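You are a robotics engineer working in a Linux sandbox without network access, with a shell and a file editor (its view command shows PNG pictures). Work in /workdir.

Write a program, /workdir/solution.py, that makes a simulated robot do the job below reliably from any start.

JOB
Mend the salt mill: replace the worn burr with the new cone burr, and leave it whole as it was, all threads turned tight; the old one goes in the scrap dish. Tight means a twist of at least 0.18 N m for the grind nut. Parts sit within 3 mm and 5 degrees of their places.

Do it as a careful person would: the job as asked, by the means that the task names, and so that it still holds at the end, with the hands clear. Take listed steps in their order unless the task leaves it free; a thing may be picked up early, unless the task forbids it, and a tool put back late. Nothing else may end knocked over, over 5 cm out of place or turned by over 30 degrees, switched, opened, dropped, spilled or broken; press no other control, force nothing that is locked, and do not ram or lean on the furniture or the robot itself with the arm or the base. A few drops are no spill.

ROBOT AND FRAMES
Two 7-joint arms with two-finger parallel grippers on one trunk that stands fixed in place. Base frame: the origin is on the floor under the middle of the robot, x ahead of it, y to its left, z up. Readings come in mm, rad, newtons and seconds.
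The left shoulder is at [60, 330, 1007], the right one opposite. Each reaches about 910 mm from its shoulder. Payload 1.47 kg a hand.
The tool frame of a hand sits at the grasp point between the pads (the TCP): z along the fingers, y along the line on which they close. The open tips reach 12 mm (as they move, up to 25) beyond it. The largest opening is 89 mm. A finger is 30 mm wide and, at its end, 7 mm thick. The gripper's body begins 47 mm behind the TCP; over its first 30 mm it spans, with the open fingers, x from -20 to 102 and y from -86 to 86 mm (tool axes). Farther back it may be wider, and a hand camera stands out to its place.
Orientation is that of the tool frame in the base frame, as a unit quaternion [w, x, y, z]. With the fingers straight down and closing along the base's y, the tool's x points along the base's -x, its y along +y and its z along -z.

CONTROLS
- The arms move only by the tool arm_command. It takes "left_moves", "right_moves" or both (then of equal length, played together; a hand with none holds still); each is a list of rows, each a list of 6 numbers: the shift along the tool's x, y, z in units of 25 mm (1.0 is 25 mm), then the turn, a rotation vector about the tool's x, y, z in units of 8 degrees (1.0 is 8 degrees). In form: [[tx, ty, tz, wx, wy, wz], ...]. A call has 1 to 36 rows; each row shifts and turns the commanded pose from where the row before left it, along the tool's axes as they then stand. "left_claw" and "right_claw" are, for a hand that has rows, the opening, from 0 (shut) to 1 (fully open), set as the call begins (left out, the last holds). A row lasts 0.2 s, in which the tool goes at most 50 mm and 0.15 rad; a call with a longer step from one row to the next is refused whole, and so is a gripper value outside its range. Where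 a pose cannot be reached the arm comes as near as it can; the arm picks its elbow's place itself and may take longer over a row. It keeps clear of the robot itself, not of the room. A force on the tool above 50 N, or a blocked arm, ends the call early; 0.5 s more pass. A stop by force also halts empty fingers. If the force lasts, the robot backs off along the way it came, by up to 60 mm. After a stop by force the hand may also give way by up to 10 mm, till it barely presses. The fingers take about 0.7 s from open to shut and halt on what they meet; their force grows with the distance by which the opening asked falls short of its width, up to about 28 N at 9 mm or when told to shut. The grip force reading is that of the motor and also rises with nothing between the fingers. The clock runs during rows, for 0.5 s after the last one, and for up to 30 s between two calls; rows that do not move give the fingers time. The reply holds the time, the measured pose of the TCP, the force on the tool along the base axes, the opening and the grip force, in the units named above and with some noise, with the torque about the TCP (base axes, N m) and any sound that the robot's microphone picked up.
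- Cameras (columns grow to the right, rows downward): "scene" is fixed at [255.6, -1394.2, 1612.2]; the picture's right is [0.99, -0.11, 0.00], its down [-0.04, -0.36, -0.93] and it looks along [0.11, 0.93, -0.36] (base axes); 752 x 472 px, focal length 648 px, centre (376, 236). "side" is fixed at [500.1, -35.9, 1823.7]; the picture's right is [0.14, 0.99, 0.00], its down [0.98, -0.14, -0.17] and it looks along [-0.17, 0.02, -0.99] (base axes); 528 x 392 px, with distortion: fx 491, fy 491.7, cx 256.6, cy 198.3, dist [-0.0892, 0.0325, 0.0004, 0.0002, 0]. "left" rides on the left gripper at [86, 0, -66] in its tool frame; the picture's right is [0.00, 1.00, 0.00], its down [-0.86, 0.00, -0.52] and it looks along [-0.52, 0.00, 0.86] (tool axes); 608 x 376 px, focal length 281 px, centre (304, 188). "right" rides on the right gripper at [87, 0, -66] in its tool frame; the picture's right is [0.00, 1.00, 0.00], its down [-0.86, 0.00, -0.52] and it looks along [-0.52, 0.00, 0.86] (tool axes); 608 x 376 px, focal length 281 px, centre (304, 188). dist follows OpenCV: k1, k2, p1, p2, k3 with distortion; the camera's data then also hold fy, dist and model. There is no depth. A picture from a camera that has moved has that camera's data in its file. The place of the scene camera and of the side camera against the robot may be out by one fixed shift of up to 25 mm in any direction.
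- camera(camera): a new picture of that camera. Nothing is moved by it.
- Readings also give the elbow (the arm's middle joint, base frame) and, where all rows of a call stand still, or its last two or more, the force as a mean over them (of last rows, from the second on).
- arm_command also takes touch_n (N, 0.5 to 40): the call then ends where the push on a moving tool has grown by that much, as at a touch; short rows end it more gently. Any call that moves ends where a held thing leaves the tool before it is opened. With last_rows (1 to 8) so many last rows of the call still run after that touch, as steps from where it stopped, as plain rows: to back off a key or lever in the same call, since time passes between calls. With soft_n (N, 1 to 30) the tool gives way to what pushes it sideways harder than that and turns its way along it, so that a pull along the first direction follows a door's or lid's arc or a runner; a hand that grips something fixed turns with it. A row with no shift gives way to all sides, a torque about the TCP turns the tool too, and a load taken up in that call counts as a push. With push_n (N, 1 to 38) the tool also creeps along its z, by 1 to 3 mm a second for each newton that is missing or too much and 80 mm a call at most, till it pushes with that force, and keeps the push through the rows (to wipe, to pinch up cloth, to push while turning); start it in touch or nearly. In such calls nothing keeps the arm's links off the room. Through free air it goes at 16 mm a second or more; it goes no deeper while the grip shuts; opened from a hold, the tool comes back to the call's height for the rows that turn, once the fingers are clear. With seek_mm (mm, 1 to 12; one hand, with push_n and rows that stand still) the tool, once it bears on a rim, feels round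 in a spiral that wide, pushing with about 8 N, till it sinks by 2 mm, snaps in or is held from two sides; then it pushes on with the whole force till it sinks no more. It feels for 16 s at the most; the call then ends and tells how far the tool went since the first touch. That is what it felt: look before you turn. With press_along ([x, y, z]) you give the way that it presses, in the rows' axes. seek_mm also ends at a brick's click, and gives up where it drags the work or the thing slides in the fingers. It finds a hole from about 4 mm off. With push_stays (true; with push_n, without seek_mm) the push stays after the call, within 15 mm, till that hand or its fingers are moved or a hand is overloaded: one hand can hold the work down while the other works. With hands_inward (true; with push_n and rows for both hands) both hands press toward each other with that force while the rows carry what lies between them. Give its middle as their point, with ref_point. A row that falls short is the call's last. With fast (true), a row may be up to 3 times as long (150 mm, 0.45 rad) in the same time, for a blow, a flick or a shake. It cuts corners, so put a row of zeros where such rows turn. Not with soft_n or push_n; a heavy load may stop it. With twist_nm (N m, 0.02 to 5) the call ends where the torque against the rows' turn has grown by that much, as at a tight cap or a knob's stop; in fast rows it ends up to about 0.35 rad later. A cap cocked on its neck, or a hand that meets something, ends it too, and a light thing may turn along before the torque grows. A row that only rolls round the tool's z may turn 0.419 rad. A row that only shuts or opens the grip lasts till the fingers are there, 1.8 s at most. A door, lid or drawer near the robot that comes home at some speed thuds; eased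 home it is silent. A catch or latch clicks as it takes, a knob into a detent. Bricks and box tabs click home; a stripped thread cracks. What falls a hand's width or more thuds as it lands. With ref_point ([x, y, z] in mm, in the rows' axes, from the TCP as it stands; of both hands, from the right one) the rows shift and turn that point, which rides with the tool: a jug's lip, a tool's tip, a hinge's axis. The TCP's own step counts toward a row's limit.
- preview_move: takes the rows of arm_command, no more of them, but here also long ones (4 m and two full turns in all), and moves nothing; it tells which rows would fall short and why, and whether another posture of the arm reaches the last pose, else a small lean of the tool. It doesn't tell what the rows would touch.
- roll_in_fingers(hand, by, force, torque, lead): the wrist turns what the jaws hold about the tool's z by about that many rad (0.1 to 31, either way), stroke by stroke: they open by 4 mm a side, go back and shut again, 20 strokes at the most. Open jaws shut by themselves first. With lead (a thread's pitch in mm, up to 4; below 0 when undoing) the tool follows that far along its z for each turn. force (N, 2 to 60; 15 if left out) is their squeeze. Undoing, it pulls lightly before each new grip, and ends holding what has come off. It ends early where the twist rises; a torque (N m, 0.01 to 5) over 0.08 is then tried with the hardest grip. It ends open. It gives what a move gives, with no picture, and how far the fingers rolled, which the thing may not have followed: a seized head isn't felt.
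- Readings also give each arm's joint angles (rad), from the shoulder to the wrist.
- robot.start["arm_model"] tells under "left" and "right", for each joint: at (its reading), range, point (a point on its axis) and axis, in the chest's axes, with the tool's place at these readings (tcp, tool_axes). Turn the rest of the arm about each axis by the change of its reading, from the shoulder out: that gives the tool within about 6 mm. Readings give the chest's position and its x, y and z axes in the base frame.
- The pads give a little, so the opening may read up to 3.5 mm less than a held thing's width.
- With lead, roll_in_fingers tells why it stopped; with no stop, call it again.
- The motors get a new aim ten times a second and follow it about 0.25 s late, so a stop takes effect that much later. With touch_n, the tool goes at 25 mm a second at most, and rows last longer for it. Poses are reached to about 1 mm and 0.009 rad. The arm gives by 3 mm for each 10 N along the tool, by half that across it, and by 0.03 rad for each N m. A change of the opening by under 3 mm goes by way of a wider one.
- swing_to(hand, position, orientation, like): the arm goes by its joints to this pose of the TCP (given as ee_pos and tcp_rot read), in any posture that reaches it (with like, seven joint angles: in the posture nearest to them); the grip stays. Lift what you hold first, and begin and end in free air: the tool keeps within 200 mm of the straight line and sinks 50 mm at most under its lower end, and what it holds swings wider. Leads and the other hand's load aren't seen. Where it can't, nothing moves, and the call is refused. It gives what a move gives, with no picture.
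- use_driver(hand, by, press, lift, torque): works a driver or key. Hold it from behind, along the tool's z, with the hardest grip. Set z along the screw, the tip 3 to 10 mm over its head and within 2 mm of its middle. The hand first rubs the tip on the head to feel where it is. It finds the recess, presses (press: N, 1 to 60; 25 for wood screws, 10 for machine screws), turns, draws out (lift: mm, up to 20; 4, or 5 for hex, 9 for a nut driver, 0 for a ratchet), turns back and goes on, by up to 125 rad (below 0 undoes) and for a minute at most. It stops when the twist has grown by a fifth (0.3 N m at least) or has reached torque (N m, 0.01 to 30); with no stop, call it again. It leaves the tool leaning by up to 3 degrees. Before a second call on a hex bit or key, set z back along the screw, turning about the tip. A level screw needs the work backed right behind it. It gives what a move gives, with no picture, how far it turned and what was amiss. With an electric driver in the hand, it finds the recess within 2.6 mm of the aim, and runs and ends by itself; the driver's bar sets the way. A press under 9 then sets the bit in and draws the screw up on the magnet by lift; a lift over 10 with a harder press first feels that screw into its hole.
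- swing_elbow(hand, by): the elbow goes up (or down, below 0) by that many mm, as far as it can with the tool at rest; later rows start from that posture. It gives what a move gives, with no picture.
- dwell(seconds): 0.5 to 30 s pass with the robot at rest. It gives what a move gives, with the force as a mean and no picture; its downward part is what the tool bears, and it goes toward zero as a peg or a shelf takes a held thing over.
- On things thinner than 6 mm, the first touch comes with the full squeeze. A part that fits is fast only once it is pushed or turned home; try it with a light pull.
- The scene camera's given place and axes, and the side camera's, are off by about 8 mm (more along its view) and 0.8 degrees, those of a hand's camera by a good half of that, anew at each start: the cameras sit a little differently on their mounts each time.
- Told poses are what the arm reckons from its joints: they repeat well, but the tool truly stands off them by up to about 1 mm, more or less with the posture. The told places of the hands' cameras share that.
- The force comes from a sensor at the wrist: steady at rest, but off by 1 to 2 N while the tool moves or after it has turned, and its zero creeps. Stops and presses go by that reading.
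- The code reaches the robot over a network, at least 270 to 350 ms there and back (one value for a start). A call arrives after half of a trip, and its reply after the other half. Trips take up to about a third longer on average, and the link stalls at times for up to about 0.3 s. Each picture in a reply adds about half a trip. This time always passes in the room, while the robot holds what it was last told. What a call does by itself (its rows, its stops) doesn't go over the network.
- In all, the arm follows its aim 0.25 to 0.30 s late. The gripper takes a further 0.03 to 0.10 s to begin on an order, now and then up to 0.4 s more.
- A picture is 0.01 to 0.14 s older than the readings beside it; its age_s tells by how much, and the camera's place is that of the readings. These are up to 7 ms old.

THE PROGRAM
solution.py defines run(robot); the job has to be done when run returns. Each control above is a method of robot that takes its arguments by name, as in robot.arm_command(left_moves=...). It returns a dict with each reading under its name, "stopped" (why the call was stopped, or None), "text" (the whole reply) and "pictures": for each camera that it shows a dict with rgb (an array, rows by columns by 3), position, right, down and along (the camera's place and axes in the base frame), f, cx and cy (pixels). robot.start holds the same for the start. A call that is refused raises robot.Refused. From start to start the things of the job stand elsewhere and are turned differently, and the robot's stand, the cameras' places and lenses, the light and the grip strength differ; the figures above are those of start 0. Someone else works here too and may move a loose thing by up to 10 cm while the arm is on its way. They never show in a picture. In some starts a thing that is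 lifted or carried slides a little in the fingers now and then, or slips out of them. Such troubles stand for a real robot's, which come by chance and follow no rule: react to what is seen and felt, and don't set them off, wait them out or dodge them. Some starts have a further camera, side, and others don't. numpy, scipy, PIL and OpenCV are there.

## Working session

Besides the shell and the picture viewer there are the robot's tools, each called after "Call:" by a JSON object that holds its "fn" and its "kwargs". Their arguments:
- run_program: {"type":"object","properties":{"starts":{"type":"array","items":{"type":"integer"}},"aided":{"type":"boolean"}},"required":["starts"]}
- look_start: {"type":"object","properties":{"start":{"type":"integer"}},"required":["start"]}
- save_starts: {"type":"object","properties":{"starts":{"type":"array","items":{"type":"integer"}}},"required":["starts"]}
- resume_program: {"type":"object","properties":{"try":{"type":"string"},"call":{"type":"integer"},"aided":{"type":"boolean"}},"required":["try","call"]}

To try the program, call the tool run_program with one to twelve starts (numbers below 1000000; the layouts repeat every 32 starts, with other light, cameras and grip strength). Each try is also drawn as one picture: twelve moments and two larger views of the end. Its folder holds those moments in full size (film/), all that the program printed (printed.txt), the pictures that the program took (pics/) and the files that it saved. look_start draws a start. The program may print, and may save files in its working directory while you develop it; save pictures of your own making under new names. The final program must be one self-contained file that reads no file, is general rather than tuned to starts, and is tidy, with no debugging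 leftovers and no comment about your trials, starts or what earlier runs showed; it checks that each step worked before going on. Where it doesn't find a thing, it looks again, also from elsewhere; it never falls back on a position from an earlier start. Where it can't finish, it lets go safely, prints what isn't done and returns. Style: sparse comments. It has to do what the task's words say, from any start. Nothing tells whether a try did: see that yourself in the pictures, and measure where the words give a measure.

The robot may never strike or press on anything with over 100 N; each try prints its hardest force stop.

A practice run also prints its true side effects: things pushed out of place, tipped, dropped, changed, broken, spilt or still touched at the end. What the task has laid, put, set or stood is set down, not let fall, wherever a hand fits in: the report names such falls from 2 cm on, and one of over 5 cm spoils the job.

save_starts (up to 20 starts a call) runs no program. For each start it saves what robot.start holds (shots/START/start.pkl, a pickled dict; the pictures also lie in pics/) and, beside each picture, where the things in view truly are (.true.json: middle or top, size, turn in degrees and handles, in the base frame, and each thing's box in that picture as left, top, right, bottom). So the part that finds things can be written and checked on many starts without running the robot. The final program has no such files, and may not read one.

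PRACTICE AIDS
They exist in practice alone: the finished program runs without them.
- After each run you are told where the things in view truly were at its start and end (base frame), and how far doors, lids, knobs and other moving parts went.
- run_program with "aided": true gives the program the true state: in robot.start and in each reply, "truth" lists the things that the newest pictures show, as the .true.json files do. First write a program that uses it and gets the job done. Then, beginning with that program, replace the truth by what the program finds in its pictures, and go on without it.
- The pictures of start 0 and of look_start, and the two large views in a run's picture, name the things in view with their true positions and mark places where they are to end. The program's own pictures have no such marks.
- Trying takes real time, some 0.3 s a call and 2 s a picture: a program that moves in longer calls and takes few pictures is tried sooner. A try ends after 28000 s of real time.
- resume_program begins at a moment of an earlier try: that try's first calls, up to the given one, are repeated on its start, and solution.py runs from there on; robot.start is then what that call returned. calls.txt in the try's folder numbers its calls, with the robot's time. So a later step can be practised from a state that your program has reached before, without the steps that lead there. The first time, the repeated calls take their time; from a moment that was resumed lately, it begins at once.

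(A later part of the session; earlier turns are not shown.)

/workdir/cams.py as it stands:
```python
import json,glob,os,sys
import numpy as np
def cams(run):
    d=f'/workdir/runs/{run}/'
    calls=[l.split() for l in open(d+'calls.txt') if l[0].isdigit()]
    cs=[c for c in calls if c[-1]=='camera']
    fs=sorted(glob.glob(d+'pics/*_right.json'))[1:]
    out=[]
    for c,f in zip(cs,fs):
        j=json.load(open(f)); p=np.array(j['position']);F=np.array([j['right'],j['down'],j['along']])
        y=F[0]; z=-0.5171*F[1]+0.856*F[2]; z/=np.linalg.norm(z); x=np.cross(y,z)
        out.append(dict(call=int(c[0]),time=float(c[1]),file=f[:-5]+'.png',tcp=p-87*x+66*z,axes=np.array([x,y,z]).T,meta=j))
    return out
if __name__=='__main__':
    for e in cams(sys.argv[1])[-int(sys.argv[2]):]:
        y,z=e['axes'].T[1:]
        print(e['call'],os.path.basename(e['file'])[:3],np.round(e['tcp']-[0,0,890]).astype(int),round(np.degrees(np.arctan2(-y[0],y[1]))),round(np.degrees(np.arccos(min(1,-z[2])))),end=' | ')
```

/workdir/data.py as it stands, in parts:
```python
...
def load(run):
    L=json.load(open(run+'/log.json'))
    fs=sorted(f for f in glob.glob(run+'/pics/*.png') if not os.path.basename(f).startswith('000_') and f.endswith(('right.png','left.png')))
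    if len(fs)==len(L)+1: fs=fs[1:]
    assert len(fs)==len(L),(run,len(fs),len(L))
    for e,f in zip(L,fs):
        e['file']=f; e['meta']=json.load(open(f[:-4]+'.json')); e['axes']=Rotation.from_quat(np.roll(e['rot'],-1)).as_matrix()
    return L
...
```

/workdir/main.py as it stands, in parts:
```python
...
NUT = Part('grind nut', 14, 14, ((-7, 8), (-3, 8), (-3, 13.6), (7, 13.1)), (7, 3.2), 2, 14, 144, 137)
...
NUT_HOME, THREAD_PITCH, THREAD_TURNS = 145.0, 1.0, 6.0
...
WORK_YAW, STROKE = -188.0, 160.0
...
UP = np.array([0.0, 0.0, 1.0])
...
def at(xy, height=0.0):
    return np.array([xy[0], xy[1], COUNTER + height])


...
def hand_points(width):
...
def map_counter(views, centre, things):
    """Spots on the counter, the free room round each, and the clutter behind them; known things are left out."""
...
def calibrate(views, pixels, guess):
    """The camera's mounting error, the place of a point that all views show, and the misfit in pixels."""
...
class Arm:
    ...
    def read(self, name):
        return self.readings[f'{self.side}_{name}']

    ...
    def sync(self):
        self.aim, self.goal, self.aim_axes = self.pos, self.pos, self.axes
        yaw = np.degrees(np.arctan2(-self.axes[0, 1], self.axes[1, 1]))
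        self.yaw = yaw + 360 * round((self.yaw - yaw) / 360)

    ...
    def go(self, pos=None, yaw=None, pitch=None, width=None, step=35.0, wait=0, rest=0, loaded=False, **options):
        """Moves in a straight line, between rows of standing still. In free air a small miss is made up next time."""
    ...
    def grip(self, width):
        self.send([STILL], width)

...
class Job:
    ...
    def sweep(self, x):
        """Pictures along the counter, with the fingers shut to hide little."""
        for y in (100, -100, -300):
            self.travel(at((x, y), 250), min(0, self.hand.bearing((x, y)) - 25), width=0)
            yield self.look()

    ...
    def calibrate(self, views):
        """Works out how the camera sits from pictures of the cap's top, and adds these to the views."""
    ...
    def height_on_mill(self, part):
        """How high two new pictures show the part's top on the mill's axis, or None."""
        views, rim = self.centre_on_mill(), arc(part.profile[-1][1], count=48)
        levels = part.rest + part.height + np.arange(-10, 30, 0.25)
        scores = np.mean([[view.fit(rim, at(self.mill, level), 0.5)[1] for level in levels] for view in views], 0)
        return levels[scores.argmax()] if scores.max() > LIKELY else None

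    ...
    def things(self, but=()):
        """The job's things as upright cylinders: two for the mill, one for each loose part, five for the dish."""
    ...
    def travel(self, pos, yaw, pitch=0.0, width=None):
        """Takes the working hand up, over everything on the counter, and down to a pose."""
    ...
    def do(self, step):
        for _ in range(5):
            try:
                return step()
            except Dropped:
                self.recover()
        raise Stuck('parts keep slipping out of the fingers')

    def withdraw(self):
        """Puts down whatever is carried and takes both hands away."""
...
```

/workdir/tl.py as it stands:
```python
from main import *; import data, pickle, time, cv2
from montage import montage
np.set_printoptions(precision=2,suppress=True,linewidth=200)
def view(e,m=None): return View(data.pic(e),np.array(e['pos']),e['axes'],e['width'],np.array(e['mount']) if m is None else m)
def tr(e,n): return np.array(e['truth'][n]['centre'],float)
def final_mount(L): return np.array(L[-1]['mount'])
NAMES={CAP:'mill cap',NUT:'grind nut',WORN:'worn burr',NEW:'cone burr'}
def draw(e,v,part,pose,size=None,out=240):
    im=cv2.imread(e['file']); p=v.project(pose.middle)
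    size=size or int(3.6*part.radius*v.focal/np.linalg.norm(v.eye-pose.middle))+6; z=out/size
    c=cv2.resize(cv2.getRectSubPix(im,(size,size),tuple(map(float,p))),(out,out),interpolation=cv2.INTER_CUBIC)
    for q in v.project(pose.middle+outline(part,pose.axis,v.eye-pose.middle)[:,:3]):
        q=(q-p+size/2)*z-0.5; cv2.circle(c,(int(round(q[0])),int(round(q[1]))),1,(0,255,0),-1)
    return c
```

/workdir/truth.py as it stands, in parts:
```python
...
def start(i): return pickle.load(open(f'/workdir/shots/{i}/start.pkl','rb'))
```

```bash
cd /workdir && python3 - <<'E'
import pickle
cases={}
for s,t,mill,dish in ((94,627.6,(573,-105),(638,117,-5)),(100,746.7,(654,-146),(596,163,-106))):
    st=pickle.load(open(f'shots/{s%32}/start.pkl','rb'))
    cases[t]=dict(mill=mill,dish=dish,chest=list(map(float,st['chest position'])),model={k:dict(point=[list(map(float,p)) for p in st['arm_model'][k]['point']]) for k in ('left','right')})
src=open('main.py').read()+f'''
def run(robot):
    CASES={cases!r}
    C=CASES[min(CASES,key=lambda t:abs(t-robot.start['time']))]
    robot.start.setdefault('arm_model', C['model']); robot.start.setdefault('chest position', C['chest'])
    j=Job(robot); h=j.hand
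    h.yaw=-100; h.sync()
    j.mill=np.array(C['mill'],float); j.dish=np.array(C['dish'],float)
    views=list(j.sweep(450)); print('calibrated', j.calibrate(views))
    j.spots,j.room,j.clutter=map_counter(views,(620,-100),j.things())
    j.do(j.remove_cap)
    print('nut top', j.height_on_mill(NUT))
    j.travel(at(j.mill, NUT_HOME+NUT.sink+12), WORK_YAW-30, width=40)
    h.go(at(j.mill, NUT_HOME+NUT.sink), rest=3)
    tw=lambda: np.array([h.read('ft_torque')[2], j.holder.read('ft_torque')[2]])
    zero=tw(); h.grip(0); out=[]
    for k in range(16):
        h.go(yaw=h.yaw+2.5, loaded=True, rest=2); t=tw()-zero
        out.append(f'{{2.5*(k+1):.0f}}deg {{t[0]:.2f}}/{{t[1]:.2f}}')
    print('undoing twist (right/left wrist):', ', '.join(out))
    h.grip(45); h.go(h.goal+40*UP); j.withdraw()
'''
open('solution.py','w').write(src)
E
```

```text
(no output)
```

Call:
{"fn": "resume_program", "kwargs": {"try": "046_start94", "call": 326, "aided": true}}

```text
start 94: the program ran to its end; ended at 781 s after 90 calls; force stops 0; side effects: none; picture: runs/047_start94/film.png
truly, at the start (base frame, mm): salt mill middle [572.0, -107.0, 962.0], turned -131.0 degrees; cone burr middle [629.0, -4.0, 903.0], turned -25.0 degrees; mill cap middle [572.0, -107.0, 1020.0], turned -131.0 degrees; scrap top [638.0, 117.0, 894.0], turned -5.0 degrees; scrap dish middle [638.0, 117.0, 900.0], turned -5.0 degrees
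truly, at the end (base frame, mm): salt mill middle [573.0, -105.0, 962.0], turned -132.0 degrees; cone burr middle [574.0, -105.0, 1008.0], turned -33.0 degrees; grind nut middle [573.0, -105.0, 1028.0], turned -135.0 degrees; mill cap middle [631.0, -260.0, 915.0], turned -147.0 degrees; worn burr middle [643.0, 115.0, 907.0], turned -136.0 degrees; scrap top [638.0, 117.0, 894.0], turned -5.0 degrees
truly, parts that move: kitchen scale tare button slides from 0 (shut) to 2 (open) mm: -0 at the start, -0 to -0 on the way, -0 at the end; kettle switch turns from 0 (shut) to 14 (open) degrees: 0 at the start, 0 to 0 on the way, 0 at the end; kettle lid turns from 0 (shut) to 82 (open) degrees: -0 at the start, -0 to -0 on the way, -0 at the end; cutlery drawer slides from 0 (shut) to 420 (open) mm: 0 at the start, 0 to 0 on the way, 0 at the end; cloth drawer slides from 0 (shut) to 420 (open) mm: 0 at the start, 0 to 0 on the way, 0 at the end; store cupboard door turns from 0 (shut) to 100 (open) degrees: 0 at the start, 0 to 0 on the way, 0 at the end
calibrated True
nut top 147.0
undoing twist (right/left wrist): 2deg -0.19/0.20, 5deg -0.14/0.19, 8deg -0.12/0.12, 10deg -0.10/0.16, 12deg 0.06/-0.09, 15deg -0.10/0.12, 18deg -0.06/0.04, 20deg -0.27/0.34, 22deg -0.12/0.15, 25deg -0.22/0.26, 28deg -0.21/0.27, 30deg -0.09/0.10, 32deg -0.10/0.10, 35deg -0.08/0.10, 38deg -0.07/0.13, 40deg -0.05/0.09
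```

Call:
{"fn": "resume_program", "kwargs": {"try": "046_start100", "call": 400, "aided": true}}

```text
start 100: the program ran to its end; ended at 901 s after 94 calls; force stops 0; side effects: none; picture: runs/048_start100/film.png
truly, at the start (base frame, mm): salt mill middle [655.0, -146.0, 962.0], turned -60.0 degrees; cone burr middle [682.0, 64.0, 903.0], turned 164.0 degrees; mill cap middle [655.0, -146.0, 1020.0], turned -60.0 degrees; scrap top [596.0, 163.0, 894.0], turned -106.0 degrees
truly, at the end (base frame, mm): salt mill middle [654.0, -148.0, 962.0], turned -64.0 degrees; cone burr middle [654.0, -149.0, 1008.0], turned 166.0 degrees; grind nut middle [654.0, -148.0, 1028.0], turned -75.0 degrees; mill cap middle [630.0, -300.0, 915.0], turned -82.0 degrees; worn burr middle [602.0, 164.0, 907.0], turned -60.0 degrees; scrap top [596.0, 163.0, 894.0], turned -106.0 degrees; scrap dish middle [596.0, 163.0, 900.0], turned -106.0 degrees
truly, parts that move: kitchen scale tare button slides from 0 (shut) to 2 (open) mm: -0 at the start, -0 to -0 on the way, -0 at the end; kettle switch turns from 0 (shut) to 14 (open) degrees: 0 at the start, 0 to 0 on the way, 0 at the end; kettle lid turns from 0 (shut) to 82 (open) degrees: -0 at the start, -0 to -0 on the way, -0 at the end; cutlery drawer slides from 0 (shut) to 420 (open) mm: 0 at the start, 0 to 0 on the way, 0 at the end; cloth drawer slides from 0 (shut) to 420 (open) mm: 0 at the start, 0 to 0 on the way, 0 at the end; store cupboard door turns from 0 (shut) to 100 (open) degrees: 0 at the start, 0 to 0 on the way, 0 at the end
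calibrated True
nut top 146.25
undoing twist (right/left wrist): 2deg -0.30/0.34, 5deg -0.29/0.29, 8deg -0.28/0.34, 10deg -0.23/0.26, 12deg -0.13/0.16, 15deg -0.11/0.13, 18deg -0.08/0.13, 20deg 0.06/-0.03, 22deg 0.05/-0.06, 25deg -0.12/0.17, 28deg -0.22/0.28, 30deg -0.21/0.27, 32deg -0.20/0.24, 35deg -0.14/0.17, 38deg -0.09/0.13, 40deg -0.10/0.14
```

```bash
cd /workdir && cp main.py solution.py && cmp main.py runs/046_start92/solution.py && echo same
```

```text
same
```

Call:
{"fn": "run_program", "kwargs": {"starts": [104,105,106,107,108,109,110,111,112,113], "aided": false}}

```text
start 104: the program ran to its end; ended at 641 s after 346 calls; force stops 0; side effects: none; picture: runs/049_start104/film.png
truly, at the start (base frame, mm): salt mill middle [555.0, -135.0, 962.0], turned -43.0 degrees; cone burr middle [639.0, -191.0, 903.0], turned 140.0 degrees; mill cap middle [555.0, -135.0, 1020.0], turned -43.0 degrees; scrap top [591.0, 43.0, 894.0], turned 110.0 degrees; scrap dish middle [591.0, 43.0, 900.0], turned 110.0 degrees
truly, at the end (base frame, mm): salt mill middle [554.0, -136.0, 962.0], turned -43.0 degrees; cone burr middle [554.0, -136.0, 1008.0], turned -151.0 degrees; mill cap middle [554.0, -136.0, 1020.0], turned -43.0 degrees; worn burr middle [590.0, 42.0, 907.0], turned -40.0 degrees; scrap top [591.0, 43.0, 894.0], turned 110.0 degrees; kitchen scale tare button middle [754.0, -295.0, 909.0], slid to -0.0 (shut 0.0, open 2.0)
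truly, parts that move: kettle switch turns from 0 (shut) to 14 (open) degrees: 0 at the start, 0 to 0 on the way, 0 at the end; kitchen scale tare button slides from 0 (shut) to 2 (open) mm: -0 at the start, -0 to -0 on the way, -0 at the end; kettle lid turns from 0 (shut) to 82 (open) degrees: -0 at the start, -0 to -0 on the way, -0 at the end; cutlery drawer slides from 0 (shut) to 420 (open) mm: 0 at the start, 0 to 0 on the way, 0 at the end; cloth drawer slides from 0 (shut) to 420 (open) mm: 0 at the start, 0 to 0 on the way, 0 at the end; store cupboard door turns from 0 (shut) to 100 (open) degrees: 0 at the start, 0 to 0 on the way, 0 at the end
The mill is mended.

start 105: the program ran to its end; ended at 620 s after 327 calls; force stops 0; side effects: none; picture: runs/049_start105/film.png
truly, at the start (base frame, mm): salt mill middle [472.0, -67.0, 962.0], turned -108.0 degrees; cone burr middle [552.0, -99.0, 903.0], turned -114.0 degrees; mill cap middle [472.0, -67.0, 1020.0], turned -108.0 degrees; scrap top [475.0, 100.0, 894.0], turned -95.0 degrees; scrap dish middle [475.0, 100.0, 900.0], turned -95.0 degrees
truly, at the end (base frame, mm): salt mill middle [470.0, -67.0, 962.0], turned -109.0 degrees; cone burr middle [470.0, -67.0, 1008.0], turned -97.0 degrees; mill cap middle [470.0, -67.0, 1020.0], turned -102.0 degrees; worn burr middle [475.0, 100.0, 907.0], turned -105.0 degrees; scrap top [475.0, 100.0, 894.0], turned -95.0 degrees; scrap dish middle [475.0, 100.0, 900.0], turned -95.0 degrees; kitchen scale tare button middle [704.0, -245.0, 909.0], slid to -0.0 (shut 0.0, open 2.0); cereal bowl middle [740.0, -380.0, 921.0], turned -90.0 degrees
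truly, parts that move: kettle switch turns from 0 (shut) to 14 (open) degrees: 0 at the start, 0 to 0 on the way, 0 at the end; kitchen scale tare button slides from 0 (shut) to 2 (open) mm: -0 at the start, -0 to -0 on the way, -0 at the end; cutlery drawer slides from 0 (shut) to 420 (open) mm: 0 at the start, 0 to 0 on the way, 0 at the end; cloth drawer slides from 0 (shut) to 420 (open) mm: 0 at the start, 0 to 0 on the way, 0 at the end; store cupboard door turns from 0 (shut) to 100 (open) degrees: 0 at the start, 0 to 0 on the way, 0 at the end
The mill is mended.

start 106: the program ran to its end; ended at 644 s after 333 calls; force stops 0; side effects: none; picture: runs/049_start106/film.png
truly, at the start (base frame, mm): salt mill middle [567.0, -67.0, 962.0], turned -86.0 degrees; cone burr middle [448.0, 44.0, 903.0], turned 112.0 degrees; mill cap middle [567.0, -67.0, 1020.0], turned -86.0 degrees; scrap top [553.0, 110.0, 894.0], turned -126.0 degrees
truly, at the end (base frame, mm): salt mill middle [566.0, -68.0, 962.0], turned -88.0 degrees; cone burr middle [567.0, -68.0, 1008.0], turned 110.0 degrees; mill cap middle [566.0, -68.0, 1020.0], turned -86.0 degrees; worn burr middle [553.0, 110.0, 907.0], turned -86.0 degrees; scrap top [553.0, 110.0, 894.0], turned -126.0 degrees; kitchen scale tare button middle [704.0, -245.0, 909.0], slid to -0.0 (shut 0.0, open 2.0); cereal bowl middle [740.0, -380.0, 921.0], turned -90.0 degrees; scrap dish middle [553.0, 110.0, 900.0], turned -126.0 degrees
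truly, parts that move: kettle switch turns from 0 (shut) to 14 (open) degrees: 0 at the start, 0 to 0 on the way, 0 at the end; kettle lid turns from 0 (shut) to 82 (open) degrees: -0 at the start, -0 to -0 on the way, -0 at the end; kitchen scale tare button slides from 0 (shut) to 2 (open) mm: -0 at the start, -0 to -0 on the way, -0 at the end; cutlery drawer slides from 0 (shut) to 420 (open) mm: 0 at the start, 0 to 0 on the way, 0 at the end; cloth drawer slides from 0 (shut) to 420 (open) mm: 0 at the start, 0 to 0 on the way, 0 at the end; store cupboard door turns from 0 (shut) to 100 (open) degrees: 0 at the start, 0 to 0 on the way, 0 at the end
The mill is mended.

start 107: the program ran to its end; ended at 662 s after 361 calls; force stops 0; side effects: none; picture: runs/049_start107/film.png
truly, at the start (base frame, mm): salt mill middle [582.0, -149.0, 962.0], turned -70.0 degrees; cone burr middle [692.0, -158.0, 903.0], turned -179.0 degrees; mill cap middle [582.0, -149.0, 1020.0], turned -70.0 degrees; scrap top [608.0, -30.0, 894.0], turned -65.0 degrees; scrap dish middle [608.0, -30.0, 900.0], turned -65.0 degrees
truly, at the end (base frame, mm): salt mill middle [582.0, -150.0, 962.0], turned -70.0 degrees; cone burr middle [583.0, -150.0, 1008.0], turned -106.0 degrees; mill cap middle [582.0, -150.0, 1020.0], turned -70.0 degrees; worn burr middle [608.0, -29.0, 907.0], turned -74.0 degrees; scrap top [608.0, -30.0, 894.0], turned -65.0 degrees
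truly, parts that move: kitchen scale tare button slides from 0 (shut) to 2 (open) mm: -0 at the start, -0 to -0 on the way, -0 at the end; kettle switch turns from 0 (shut) to 14 (open) degrees: 0 at the start, 0 to 0 on the way, 0 at the end; kettle lid turns from 0 (shut) to 82 (open) degrees: -0 at the start, -0 to -0 on the way, -0 at the end; cutlery drawer slides from 0 (shut) to 420 (open) mm: 0 at the start, 0 to 0 on the way, 0 at the end; cloth drawer slides from 0 (shut) to 420 (open) mm: 0 at the start, 0 to 0 on the way, 0 at the end; store cupboard door turns from 0 (shut) to 100 (open) degrees: 0 at the start, 0 to 0 on the way, 0 at the end
The mill is mended.

start 108: the program ran to its end; ended at 637 s after 338 calls; force stops 0; side effects: none; picture: runs/049_start108/film.png
truly, at the start (base frame, mm): salt mill middle [542.0, -132.0, 962.0], turned -28.0 degrees; cone burr middle [536.0, -210.0, 903.0], turned 27.0 degrees; mill cap middle [542.0, -132.0, 1020.0], turned -28.0 degrees; scrap top [594.0, -6.0, 894.0], turned -119.0 degrees; scrap dish middle [594.0, -6.0, 900.0], turned -119.0 degrees
truly, at the end (base frame, mm): salt mill middle [542.0, -133.0, 962.0], turned -27.0 degrees; cone burr middle [542.0, -133.0, 1008.0], turned 115.0 degrees; mill cap middle [542.0, -133.0, 1020.0], turned -28.0 degrees; worn burr middle [594.0, -7.0, 907.0], turned -28.0 degrees; scrap top [594.0, -6.0, 894.0], turned -119.0 degrees; kitchen scale tare button middle [754.0, -345.0, 909.0], slid to -0.0 (shut 0.0, open 2.0)
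truly, parts that move: kettle switch turns from 0 (shut) to 14 (open) degrees: 0 at the start, 0 to 0 on the way, 0 at the end; kitchen scale tare button slides from 0 (shut) to 2 (open) mm: -0 at the start, -0 to -0 on the way, -0 at the end; store cupboard door turns from 0 (shut) to 100 (open) degrees: 0 at the start, 0 to 0 on the way, 0 at the end; cutlery drawer slides from 0 (shut) to 420 (open) mm: 0 at the start, 0 to 0 on the way, 0 at the end; cloth drawer slides from 0 (shut) to 420 (open) mm: 0 at the start, 0 to 0 on the way, 0 at the end
The mill is mended.

start 109: the program ran to its end; ended at 503 s after 246 calls; force stops 0; side effects: none; picture: runs/049_start109/film.png
truly, at the start (base frame, mm): salt mill middle [599.0, -155.0, 962.0], turned -107.0 degrees; cone burr middle [563.0, -52.0, 903.0], turned 138.0 degrees; mill cap middle [599.0, -155.0, 1020.0], turned -107.0 degrees; scrap top [631.0, 46.0, 894.0], turned -82.0 degrees; scrap dish middle [631.0, 46.0, 900.0], turned -82.0 degrees
truly, at the end (base frame, mm): salt mill middle [599.0, -155.0, 962.0], turned -107.0 degrees; cone burr middle [563.0, -52.0, 903.0], turned 138.0 degrees; grind nut middle [774.0, -632.0, 897.0], turned 22.0 degrees; mill cap middle [586.0, -400.0, 915.0], turned 107.0 degrees; scrap top [631.0, 46.0, 894.0], turned -82.0 degrees
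truly, parts that move: kettle switch turns from 0 (shut) to 14 (open) degrees: 0 at the start, 0 to 0 on the way, 0 at the end; kitchen scale tare button slides from 0 (shut) to 2 (open) mm: -0 at the start, -0 to -0 on the way, -0 at the end; kettle lid turns from 0 (shut) to 82 (open) degrees: -0 at the start, -0 to -0 on the way, -0 at the end; cutlery drawer slides from 0 (shut) to 420 (open) mm: 0 at the start, 0 to 0 on the way, 0 at the end; cloth drawer slides from 0 (shut) to 420 (open) mm: 0 at the start, 0 to 0 on the way, 0 at the end
Stopped: the grind nut was not found on the counter. Not done: unscrew the grind nut; put the worn burr in the scrap dish; fit the new burr; set the grind nut on; tighten the grind nut; put the cap back.

start 110: the program ran to its end; ended at 669 s after 354 calls; force stops 0; side effects: none; picture: runs/049_start110/film.png
truly, at the start (base frame, mm): salt mill middle [607.0, -246.0, 962.0], turned -121.0 degrees; cone burr middle [720.0, -55.0, 903.0], turned -43.0 degrees; mill cap middle [607.0, -246.0, 1020.0], turned -121.0 degrees; scrap top [608.0, -33.0, 894.0], turned 24.0 degrees; scrap dish middle [608.0, -33.0, 900.0], turned 24.0 degrees; teaspoon middle [770.0, 0.0, 897.0], turned -90.0 degrees
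truly, at the end (base frame, mm): salt mill middle [608.0, -248.0, 962.0], turned -122.0 degrees; cone burr middle [608.0, -249.0, 1008.0], turned 157.0 degrees; mill cap middle [608.0, -248.0, 1020.0], turned -122.0 degrees; worn burr middle [608.0, -31.0, 907.0], turned -124.0 degrees; scrap top [608.0, -33.0, 894.0], turned 24.0 degrees
truly, parts that move: kitchen scale tare button slides from 0 (shut) to 2 (open) mm: -0 at the start, -0 to -0 on the way, -0 at the end; kettle switch turns from 0 (shut) to 14 (open) degrees: 0 at the start, 0 to 0 on the way, 0 at the end; kettle lid turns from 0 (shut) to 82 (open) degrees: -0 at the start, -0 to -0 on the way, -0 at the end; cutlery drawer slides from 0 (shut) to 420 (open) mm: 0 at the start, 0 to 0 on the way, 0 at the end; cloth drawer slides from 0 (shut) to 420 (open) mm: 0 at the start, 0 to 0 on the way, 0 at the end; store cupboard door turns from 0 (shut) to 100 (open) degrees: 0 at the start, 0 to 0 on the way, 0 at the end
The mill is mended.

start 111: the program ran to its end; ended at 632 s after 337 calls; force stops 0; side effects: none; picture: runs/049_start111/film.png
truly, at the start (base frame, mm): salt mill middle [517.0, -112.0, 962.0], turned -58.0 degrees; cone burr middle [571.0, -30.0, 903.0], turned -68.0 degrees; mill cap middle [517.0, -112.0, 1020.0], turned -58.0 degrees; scrap top [512.0, 167.0, 894.0], turned -65.0 degrees; scrap dish middle [512.0, 167.0, 900.0], turned -65.0 degrees
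truly, at the end (base frame, mm): salt mill middle [517.0, -114.0, 962.0], turned -58.0 degrees; cone burr middle [517.0, -114.0, 1008.0], turned -108.0 degrees; mill cap middle [517.0, -114.0, 1020.0], turned -58.0 degrees; worn burr middle [510.0, 168.0, 907.0], turned -62.0 degrees; scrap top [512.0, 167.0, 894.0], turned -65.0 degrees; scrap dish middle [512.0, 167.0, 900.0], turned -65.0 degrees; cereal bowl middle [740.0, -330.0, 921.0], turned -90.0 degrees; kitchen scale tare button middle [704.0, -195.0, 909.0], slid to -0.0 (shut 0.0, open 2.0)
truly, parts that move: kettle switch turns from 0 (shut) to 14 (open) degrees: 0 at the start, 0 to 0 on the way, 0 at the end; kettle lid turns from 0 (shut) to 82 (open) degrees: -0 at the start, -0 to -0 on the way, -0 at the end; kitchen scale tare button slides from 0 (shut) to 2 (open) mm: -0 at the start, -0 to -0 on the way, -0 at the end; cutlery drawer slides from 0 (shut) to 420 (open) mm: 0 at the start, 0 to 0 on the way, 0 at the end; cloth drawer slides from 0 (shut) to 420 (open) mm: 0 at the start, 0 to 0 on the way, 0 at the end; store cupboard door turns from 0 (shut) to 100 (open) degrees: 0 at the start, 0 to 0 on the way, 0 at the end
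The mill is mended.

start 112: the program ran to its end; ended at 696 s after 357 calls; force stops 0; side effects: none; picture: runs/049_start112/film.png
truly, at the start (base frame, mm): salt mill middle [631.0, -219.0, 962.0], turned -160.0 degrees; cone burr middle [556.0, -161.0, 903.0], turned 66.0 degrees; mill cap middle [631.0, -219.0, 1020.0], turned -160.0 degrees; scrap top [600.0, 11.0, 894.0], turned -109.0 degrees; scrap dish middle [600.0, 11.0, 900.0], turned -109.0 degrees; teaspoon middle [720.0, -50.0, 897.0], turned -90.0 degrees
truly, at the end (base frame, mm): salt mill middle [632.0, -217.0, 962.0], turned -159.0 degrees; cone burr middle [632.0, -217.0, 1008.0], turned -82.0 degrees; grind nut middle [632.0, -217.0, 1028.0], turned 174.0 degrees; mill cap middle [704.0, -439.0, 918.0], turned -27.0 degrees; worn burr middle [600.0, 12.0, 907.0], turned -159.0 degrees; scrap top [600.0, 11.0, 894.0], turned -109.0 degrees; kitchen scale tare button middle [754.0, -345.0, 909.0], slid to -0.0 (shut 0.0, open 2.0)
truly, parts that move: kettle switch turns from 0 (shut) to 14 (open) degrees: 0 at the start, 0 to 0 on the way, 0 at the end; kitchen scale tare button slides from 0 (shut) to 2 (open) mm: -0 at the start, -0 to -0 on the way, -0 at the end; kettle lid turns from 0 (shut) to 82 (open) degrees: -0 at the start, -0 to -0 on the way, -0 at the end; cloth drawer slides from 0 (shut) to 420 (open) mm: 0 at the start, 0 to 0 on the way, 0 at the end; store cupboard door turns from 0 (shut) to 100 (open) degrees: 0 at the start, 0 to 0 on the way, 0 at the end; cutlery drawer slides from 0 (shut) to 420 (open) mm: 0 at the start, 0 to 0 on the way, 0 at the end
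Stopped: the cap cannot be reached. Not done: put the cap back.

start 113: the program ran to its end; ended at 678 s after 354 calls; force stops 0; side effects: none; picture: runs/049_start113/film.png
truly, at the start (base frame, mm): salt mill middle [609.0, -82.0, 962.0], turned -136.0 degrees; cone burr middle [681.0, -208.0, 903.0], turned -97.0 degrees; mill cap middle [609.0, -82.0, 1020.0], turned -136.0 degrees; scrap top [558.0, 93.0, 894.0], turned -128.0 degrees
truly, at the end (base frame, mm): salt mill middle [609.0, -82.0, 962.0], turned -134.0 degrees; cone burr middle [608.0, -82.0, 1008.0], turned 8.0 degrees; mill cap middle [609.0, -82.0, 1020.0], turned -134.0 degrees; worn burr middle [558.0, 93.0, 907.0], turned -137.0 degrees; scrap top [558.0, 93.0, 894.0], turned -128.0 degrees; scrap dish middle [558.0, 93.0, 900.0], turned -128.0 degrees
truly, parts that move: kettle switch turns from 0 (shut) to 14 (open) degrees: 0 at the start, 0 to 0 on the way, 0 at the end; kitchen scale tare button slides from 0 (shut) to 2 (open) mm: -0 at the start, -0 to -0 on the way, -0 at the end; kettle lid turns from 0 (shut) to 82 (open) degrees: -0 at the start, -0 to -0 on the way, -0 at the end; cutlery drawer slides from 0 (shut) to 420 (open) mm: 0 at the start, 0 to 0 on the way, 0 at the end; cloth drawer slides from 0 (shut) to 420 (open) mm: 0 at the start, 0 to 0 on the way, 0 at the end; store cupboard door turns from 0 (shut) to 100 (open) degrees: 0 at the start, 0 to 0 on the way, 0 at the end
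The mill is mended.
```

```bash
cd /workdir; python3 cams.py 049_start109 50; echo; echo; python3 cams.py 049_start112 22; echo; for s in 109 112; do n=$(grep -n dwell runs/049_start$s/calls.txt | head -1 | cut -d: -f1); sed -n "$((n-9)),$((n+1))p" runs/049_start$s/calls.txt | tr '\n' ';'; echo; done; grep -c dwell runs/049*/calls.txt | grep -v ':0'
```

```text
70 088 [ 569 -434  195] 127 0 | 72 091 [ 585 -399  195] 127 0 | 74 093 [ 584 -400  196] -143 0 | 78 097 [ 585 -400  105] -143 0 | 82 102 [ 585 -399  105] 127 0 | 87 108 [ 599 -155  196] 127 0 | 89 111 [ 597 -155  196] -143 0 | 94 117 [ 597 -155  195] 172 0 | 97 120 [ 597 -155  195] 172 0 | 100 123 [ 597 -156  197] -143 0 | 102 126 [ 597 -156  195] 127 0 | 159 192 [ 593 -234  195] 165 0 | 161 194 [ 594 -234  196] 75 0 | 163 196 [ 543 -151  195] -134 0 | 165 198 [ 545 -151  196] -44 0 | 167 201 [559 -20 195] -143 0 | 169 203 [559 -20 196] 127 0 | 172 206 [450  99 250] 0 0 | 174 208 [ 451 -100  250] 0 0 | 176 211 [ 451 -300  251] -21 0 | 178 213 [ 600 -110  195] -47 0 | 180 215 [ 599 -110  196] -137 0 | 182 217 [ 599 -366  196] -143 0 | 184 219 [ 599 -365  195] 127 0 | 188 224 [ 612 -383   78] 165 0 | 192 228 [ 612 -384   78] -105 0 | 195 231 [ 631 -121  196] -87 0 | 197 233 [ 630 -120  196] -176 0 | 200 237 [ 593 -234  211] 172 0 | 202 239 [ 594 -315  212] 172 0 | 204 241 [ 524 -165  211] -128 0 | 206 243 [ 524 -254  211] 102 0 | 208 245 [ 484 -235  211] -58 0 | 210 248 [ 615 -116  195] -67 0 | 212 250 [ 614 -115  195] -157 0 | 214 252 [569  39 196] -143 1 | 216 254 [569  40 196] 127 2 | 218 256 [579 -20 195] 127 0 | 220 258 [579 -20 196] -143 0 | 223 262 [561 100 249] 1 13 | 225 264 [ 561 -101  250] 0 0 | 227 266 [ 559 -301  250] -22 0 | 229 268 [606 104 195] -143 14 | 231 270 [605 105 195] 127 15 | 233 272 [ 550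 -165  195] -137 0 | 235 275 [ 550 -166  196] -46 0 | 237 277 [540 -61 195] -36 0 | 239 279 [539 -60 196] -126 0 | 241 281 [649 -15 195] -143 9 | 243 283 [650 -15 195] 127 9 | 

302 346 [ 591 -380   82] 175 0 | 307 351 [ 590 -379   37] 175 0 | 309 353 [ 590 -380   38] 174 0 | 314 359 [ 589 -379  195] -143 0 | 316 361 [ 590 -379  195] 127 0 | 318 363 [ 569 -234  196] 166 0 | 320 365 [ 570 -235  195] 76 0 | 322 367 [584 -55 195] 127 0 | 324 369 [585 -54 195] -143 0 | 327 373 [451 101 250] 0 0 | 329 375 [ 451 -100  250] 0 0 | 331 377 [ 451 -300  250] -21 0 | 333 379 [ 691 -425  196] -143 3 | 335 381 [ 690 -424  196] 127 3 | 338 384 [ 704 -438  196] 110 6 | 340 387 [ 703 -439  195] -160 6 | 342 389 [ 632 -218  195] -143 0 | 344 391 [ 631 -217  195] 127 0 | 347 394 [ 703 -440  196] 127 6 | 349 396 [ 703 -440  195] -143 6 | 352 399 [ 703 -439  195] -160 6 | 354 401 [ 704 -438  196] 110 6 | 
49 95.5 s arm_command;50 96.8 s arm_command;51 98.0 s arm_command;52 99.3 s arm_command;53 101.0 s arm_command;54 103.3 s arm_command;55 105.3 s arm_command;56 108.0 s arm_command;57 109.2 s arm_command;58 112.1 s dwell;59 113.6 s arm_command;
303 577.0 s arm_command;304 578.3 s arm_command;305 579.6 s arm_command;306 580.9 s arm_command;307 581.2 s camera;308 583.5 s arm_command;309 583.8 s camera;310 587.2 s arm_command;311 588.5 s arm_command;312 591.3 s dwell;313 593.0 s arm_command;
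runs/049_start107/calls.txt:1
runs/049_start109/calls.txt:2
runs/049_start112/calls.txt:1
runs/049_start113/calls.txt:1
```

View /workdir/runs/049_start109/film.png

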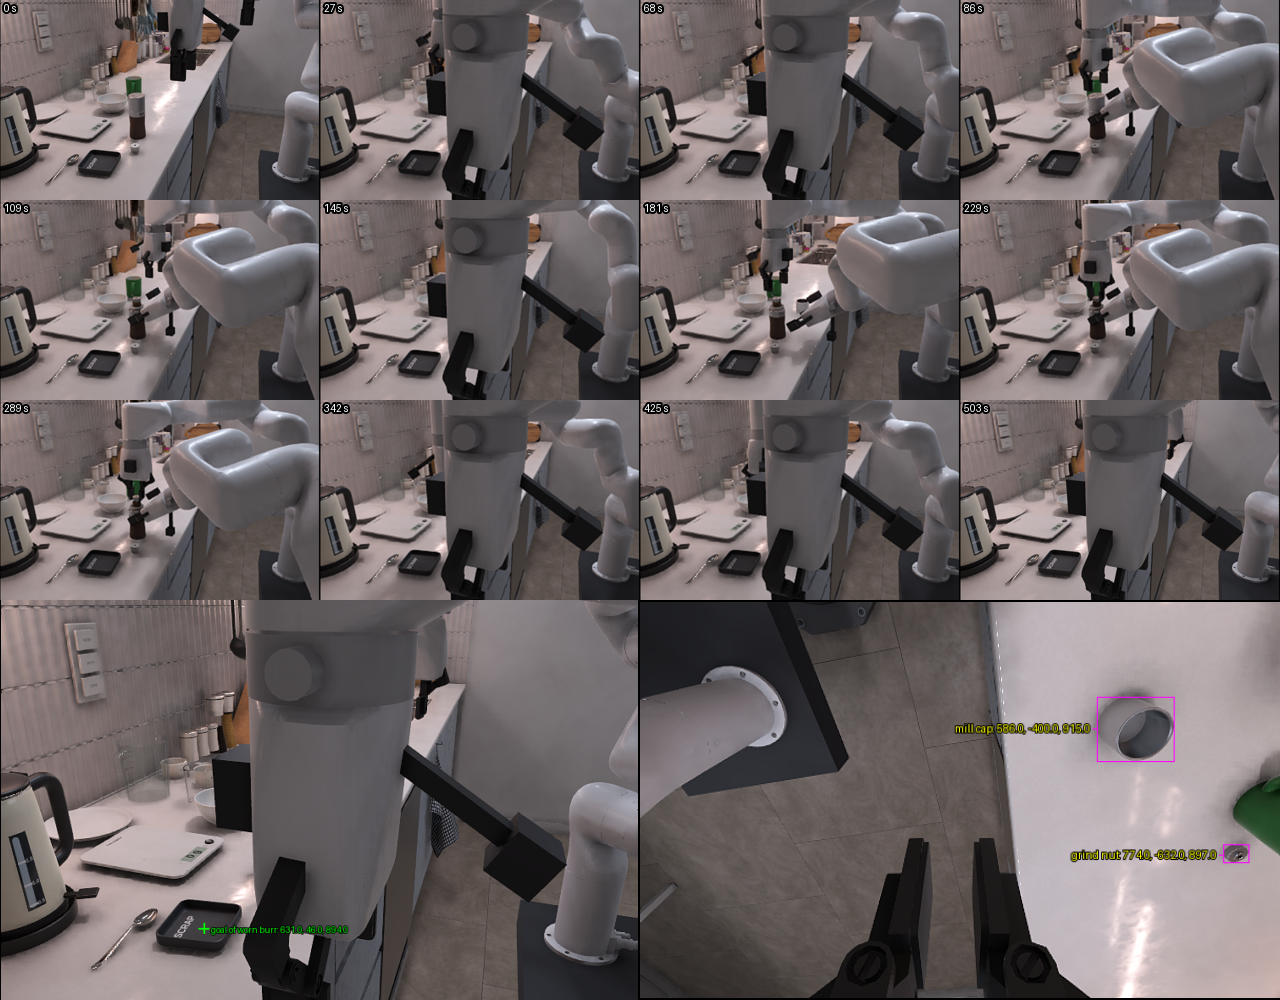

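View /workdir/runs/049_start112/film.png

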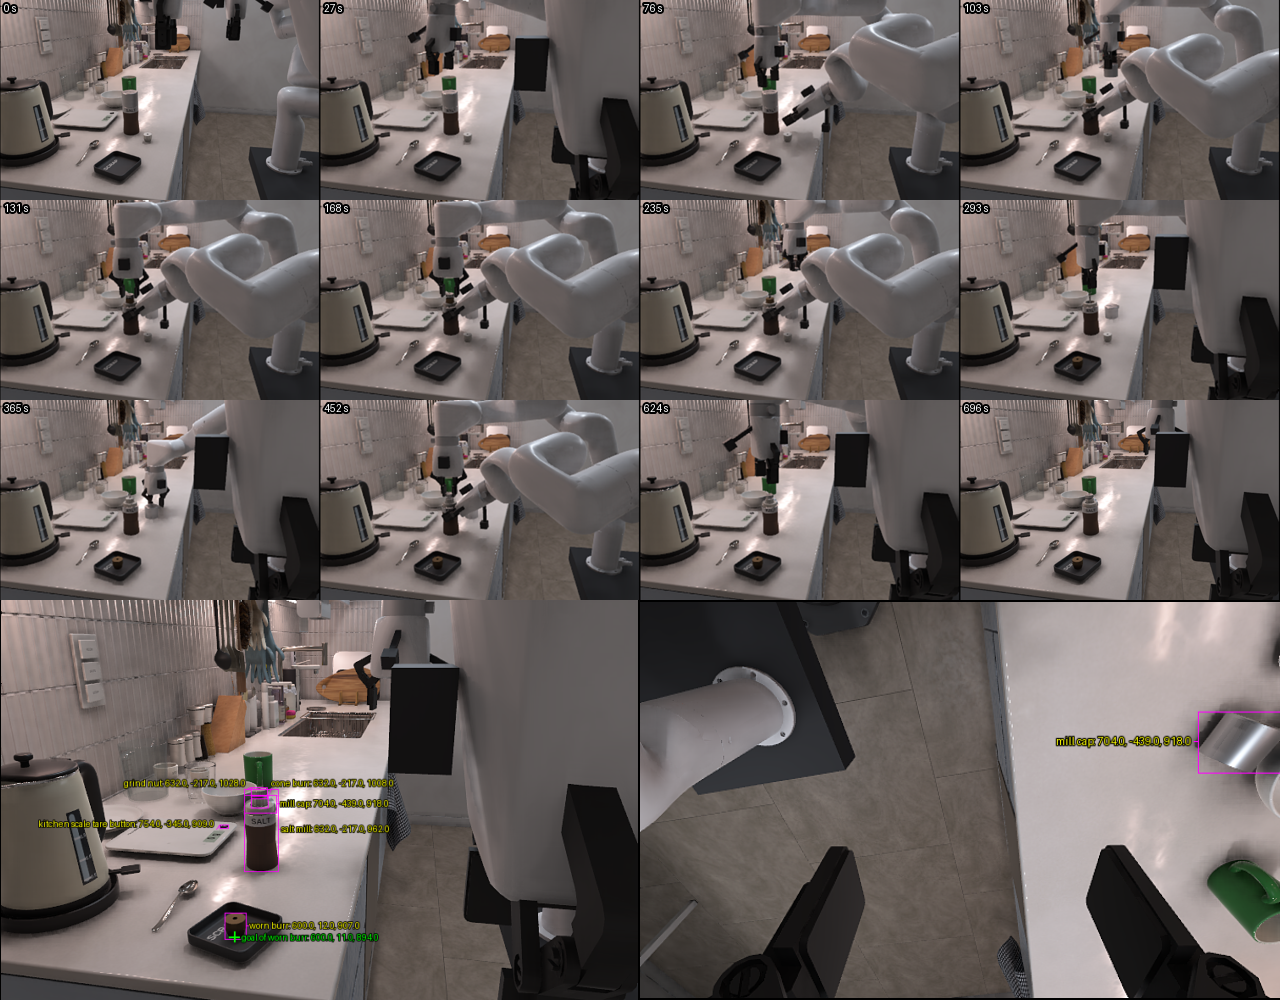

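```bash
cd /workdir
grep -h short runs/038*/dev.txt runs/045*/dev.txt runs/043*/dev.txt | grep -v "start83" | cut -c1-110 | head -20; cat t30.py | head -40; python3 -c "
from main import *
print(len(hand_points(56)), len(hand_points(28)))"
```

```text
[8]   short right [ 450.  100. 1140.] [ 415.1  -12.4 1162.3] 0 0 [-1.819, -1.34, 0.562, 1.283, 1.593, 2.595, 3
[437]   short right [ 623.8 -368.7 1095.3] [ 624.3 -367.9 1091.4] -128 -32 [-0.332, 0.093, 0.086, 1.707, 0.546
[1198]   short right [641.3 -83.5 950.3] [640.9 -85.2 965.9] -215 0 [0.175, 0.6, 0.339, 1.243, -0.201, 1.33, 1
[1201]   short right [641.3 -83.5 995.3] [641.9 -82.7 979.8] -215 0 [0.18, 0.607, 0.34, 1.192, -0.19, 1.375, 1
[1234]   short right [640.1 -85.  950.3] [640.2 -85.4 966.4] -225 0 [0.182, 0.592, 0.325, 1.255, -0.19, 1.321,
[1237]   short right [640.1 -85.  995.3] [639.9 -84.9 978.9] -225 0 [0.185, 0.595, 0.323, 1.211, -0.176, 1.367
[1272]   short right [640.5 -84.8 950.3] [640.6 -85.1 966. ] -225 0 [0.175, 0.597, 0.335, 1.248, -0.194, 1.325
[1275]   short right [640.5 -84.8 995.3] [640.  -84.5 979.7] -225 0 [0.18, 0.588, 0.332, 1.222, -0.185, 1.356,
[1310]   short right [640.4 -84.8 950.3] [640.3 -85.6 965.9] -225 0 [0.18, 0.6, 0.328, 1.243, -0.19, 1.335, 1.
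[1312]   short right [640.4 -84.8 995.3] [639.8 -84.4 979.5] -225 0 [0.18, 0.592, 0.33, 1.216, -0.176, 1.361, 
[1347]   short right [641.4 -84.2 950.3] [642.1 -85.1 966.1] -225 0 [0.178, 0.6, 0.332, 1.243, -0.197, 1.326, 
[1349]   short right [641.4 -84.2 995.3] [640.6 -82.2 979.3] -225 0 [0.187, 0.602, 0.332, 1.201, -0.188, 1.37,
[1384]   short right [640.9 -85.5 950.3] [640.4 -86.2 965.7] -225 0 [0.175, 0.599, 0.335, 1.246, -0.195, 1.332
[1387]   short right [640.9 -85.5 995.3] [640.8 -84.8 979.6] -225 0 [0.175, 0.59, 0.337, 1.222, -0.182, 1.353,
from tl import *
import sys,json,glob
class FA(Arm):
    def __init__(s):
        st=pickle.load(open('shots/6/start.pkl','rb'))
        class R: start=st
        Arm.__init__(s,R,'right',dict(st))
def job_for(run):
    L=data.load('runs/'+run); m=final_mount(L)
    views=[view(e,m) for e in L if 'survey' in e['tag']]
    e=L[-1]; e0=[x for x in L if 'scrap dish' in x['truth'] and 'cone burr' in x['truth'] and 'salt mill' in x['truth']][0]
    j=Job.__new__(Job); j.hand=FA(); j.stack=[WORN,NUT,CAP]; j.undone=0; j.holding=False
    j.mill=tr(e0,'salt mill')[:2]; j.dish=find_dish(views,(620,-100),(300,460)); j.dish_true=(*tr(e0,'scrap dish')[:2],e0['truth']['scrap dish']['yaw']%90); j.loose={NEW:on_counter(NEW,tr(e0,'cone burr'))}
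    j.spots,j.room,j.clutter=map_counter(views,(620,-100),j.things())
    return j,views,L
if __name__=='__main__':
    ims=[]
    for run in sys.argv[1:]:
        j,views,L=job_for(run)
        im=np.zeros(j.room.shape+(3,),np.uint8); im[...,1]=np.where(j.room>0,60+np.minimum(j.room,100),0)
        for i in range(0,j.room.shape[0]):
            for k in range(0,j.room.shape[1]):
                p=j.spots[i,k]
                if j.hand.slack(at(p,CRUISE),tool_axes(0))<0: im[i,k,0]=70
                if j.hand.slack(at(p,CRUISE),tool_axes(j.hand.bearing(p),24))<0: im[i,k,0]=160
        im=cv2.resize(im,None,fx=2,fy=2,interpolation=cv2.INTER_NEAREST)
        px=lambda x,y:(int((y-j.spots[0,0,1])/2.5),int((x-j.spots[0,0,0])/2.5))
        for x,y,r,h in j.clutter: cv2.circle(im,px(x,y),2,(0,0,255) if h>170 else (0,160,255),-1)
        for x,y,r,h in j.things(): cv2.circle(im,px(x,y),int(r/2.5),(255,255,255),1)
        im=cv2.flip(im,-1); cv2.putText(im,run,(5,275),0,0.5,(255,255,255)); ims.append(im)
    cv2.imwrite('v/maps.png',np.vstack([np.hstack(ims[i:i+3]) for i in range(0,len(ims),3)]))
1271 1251
```

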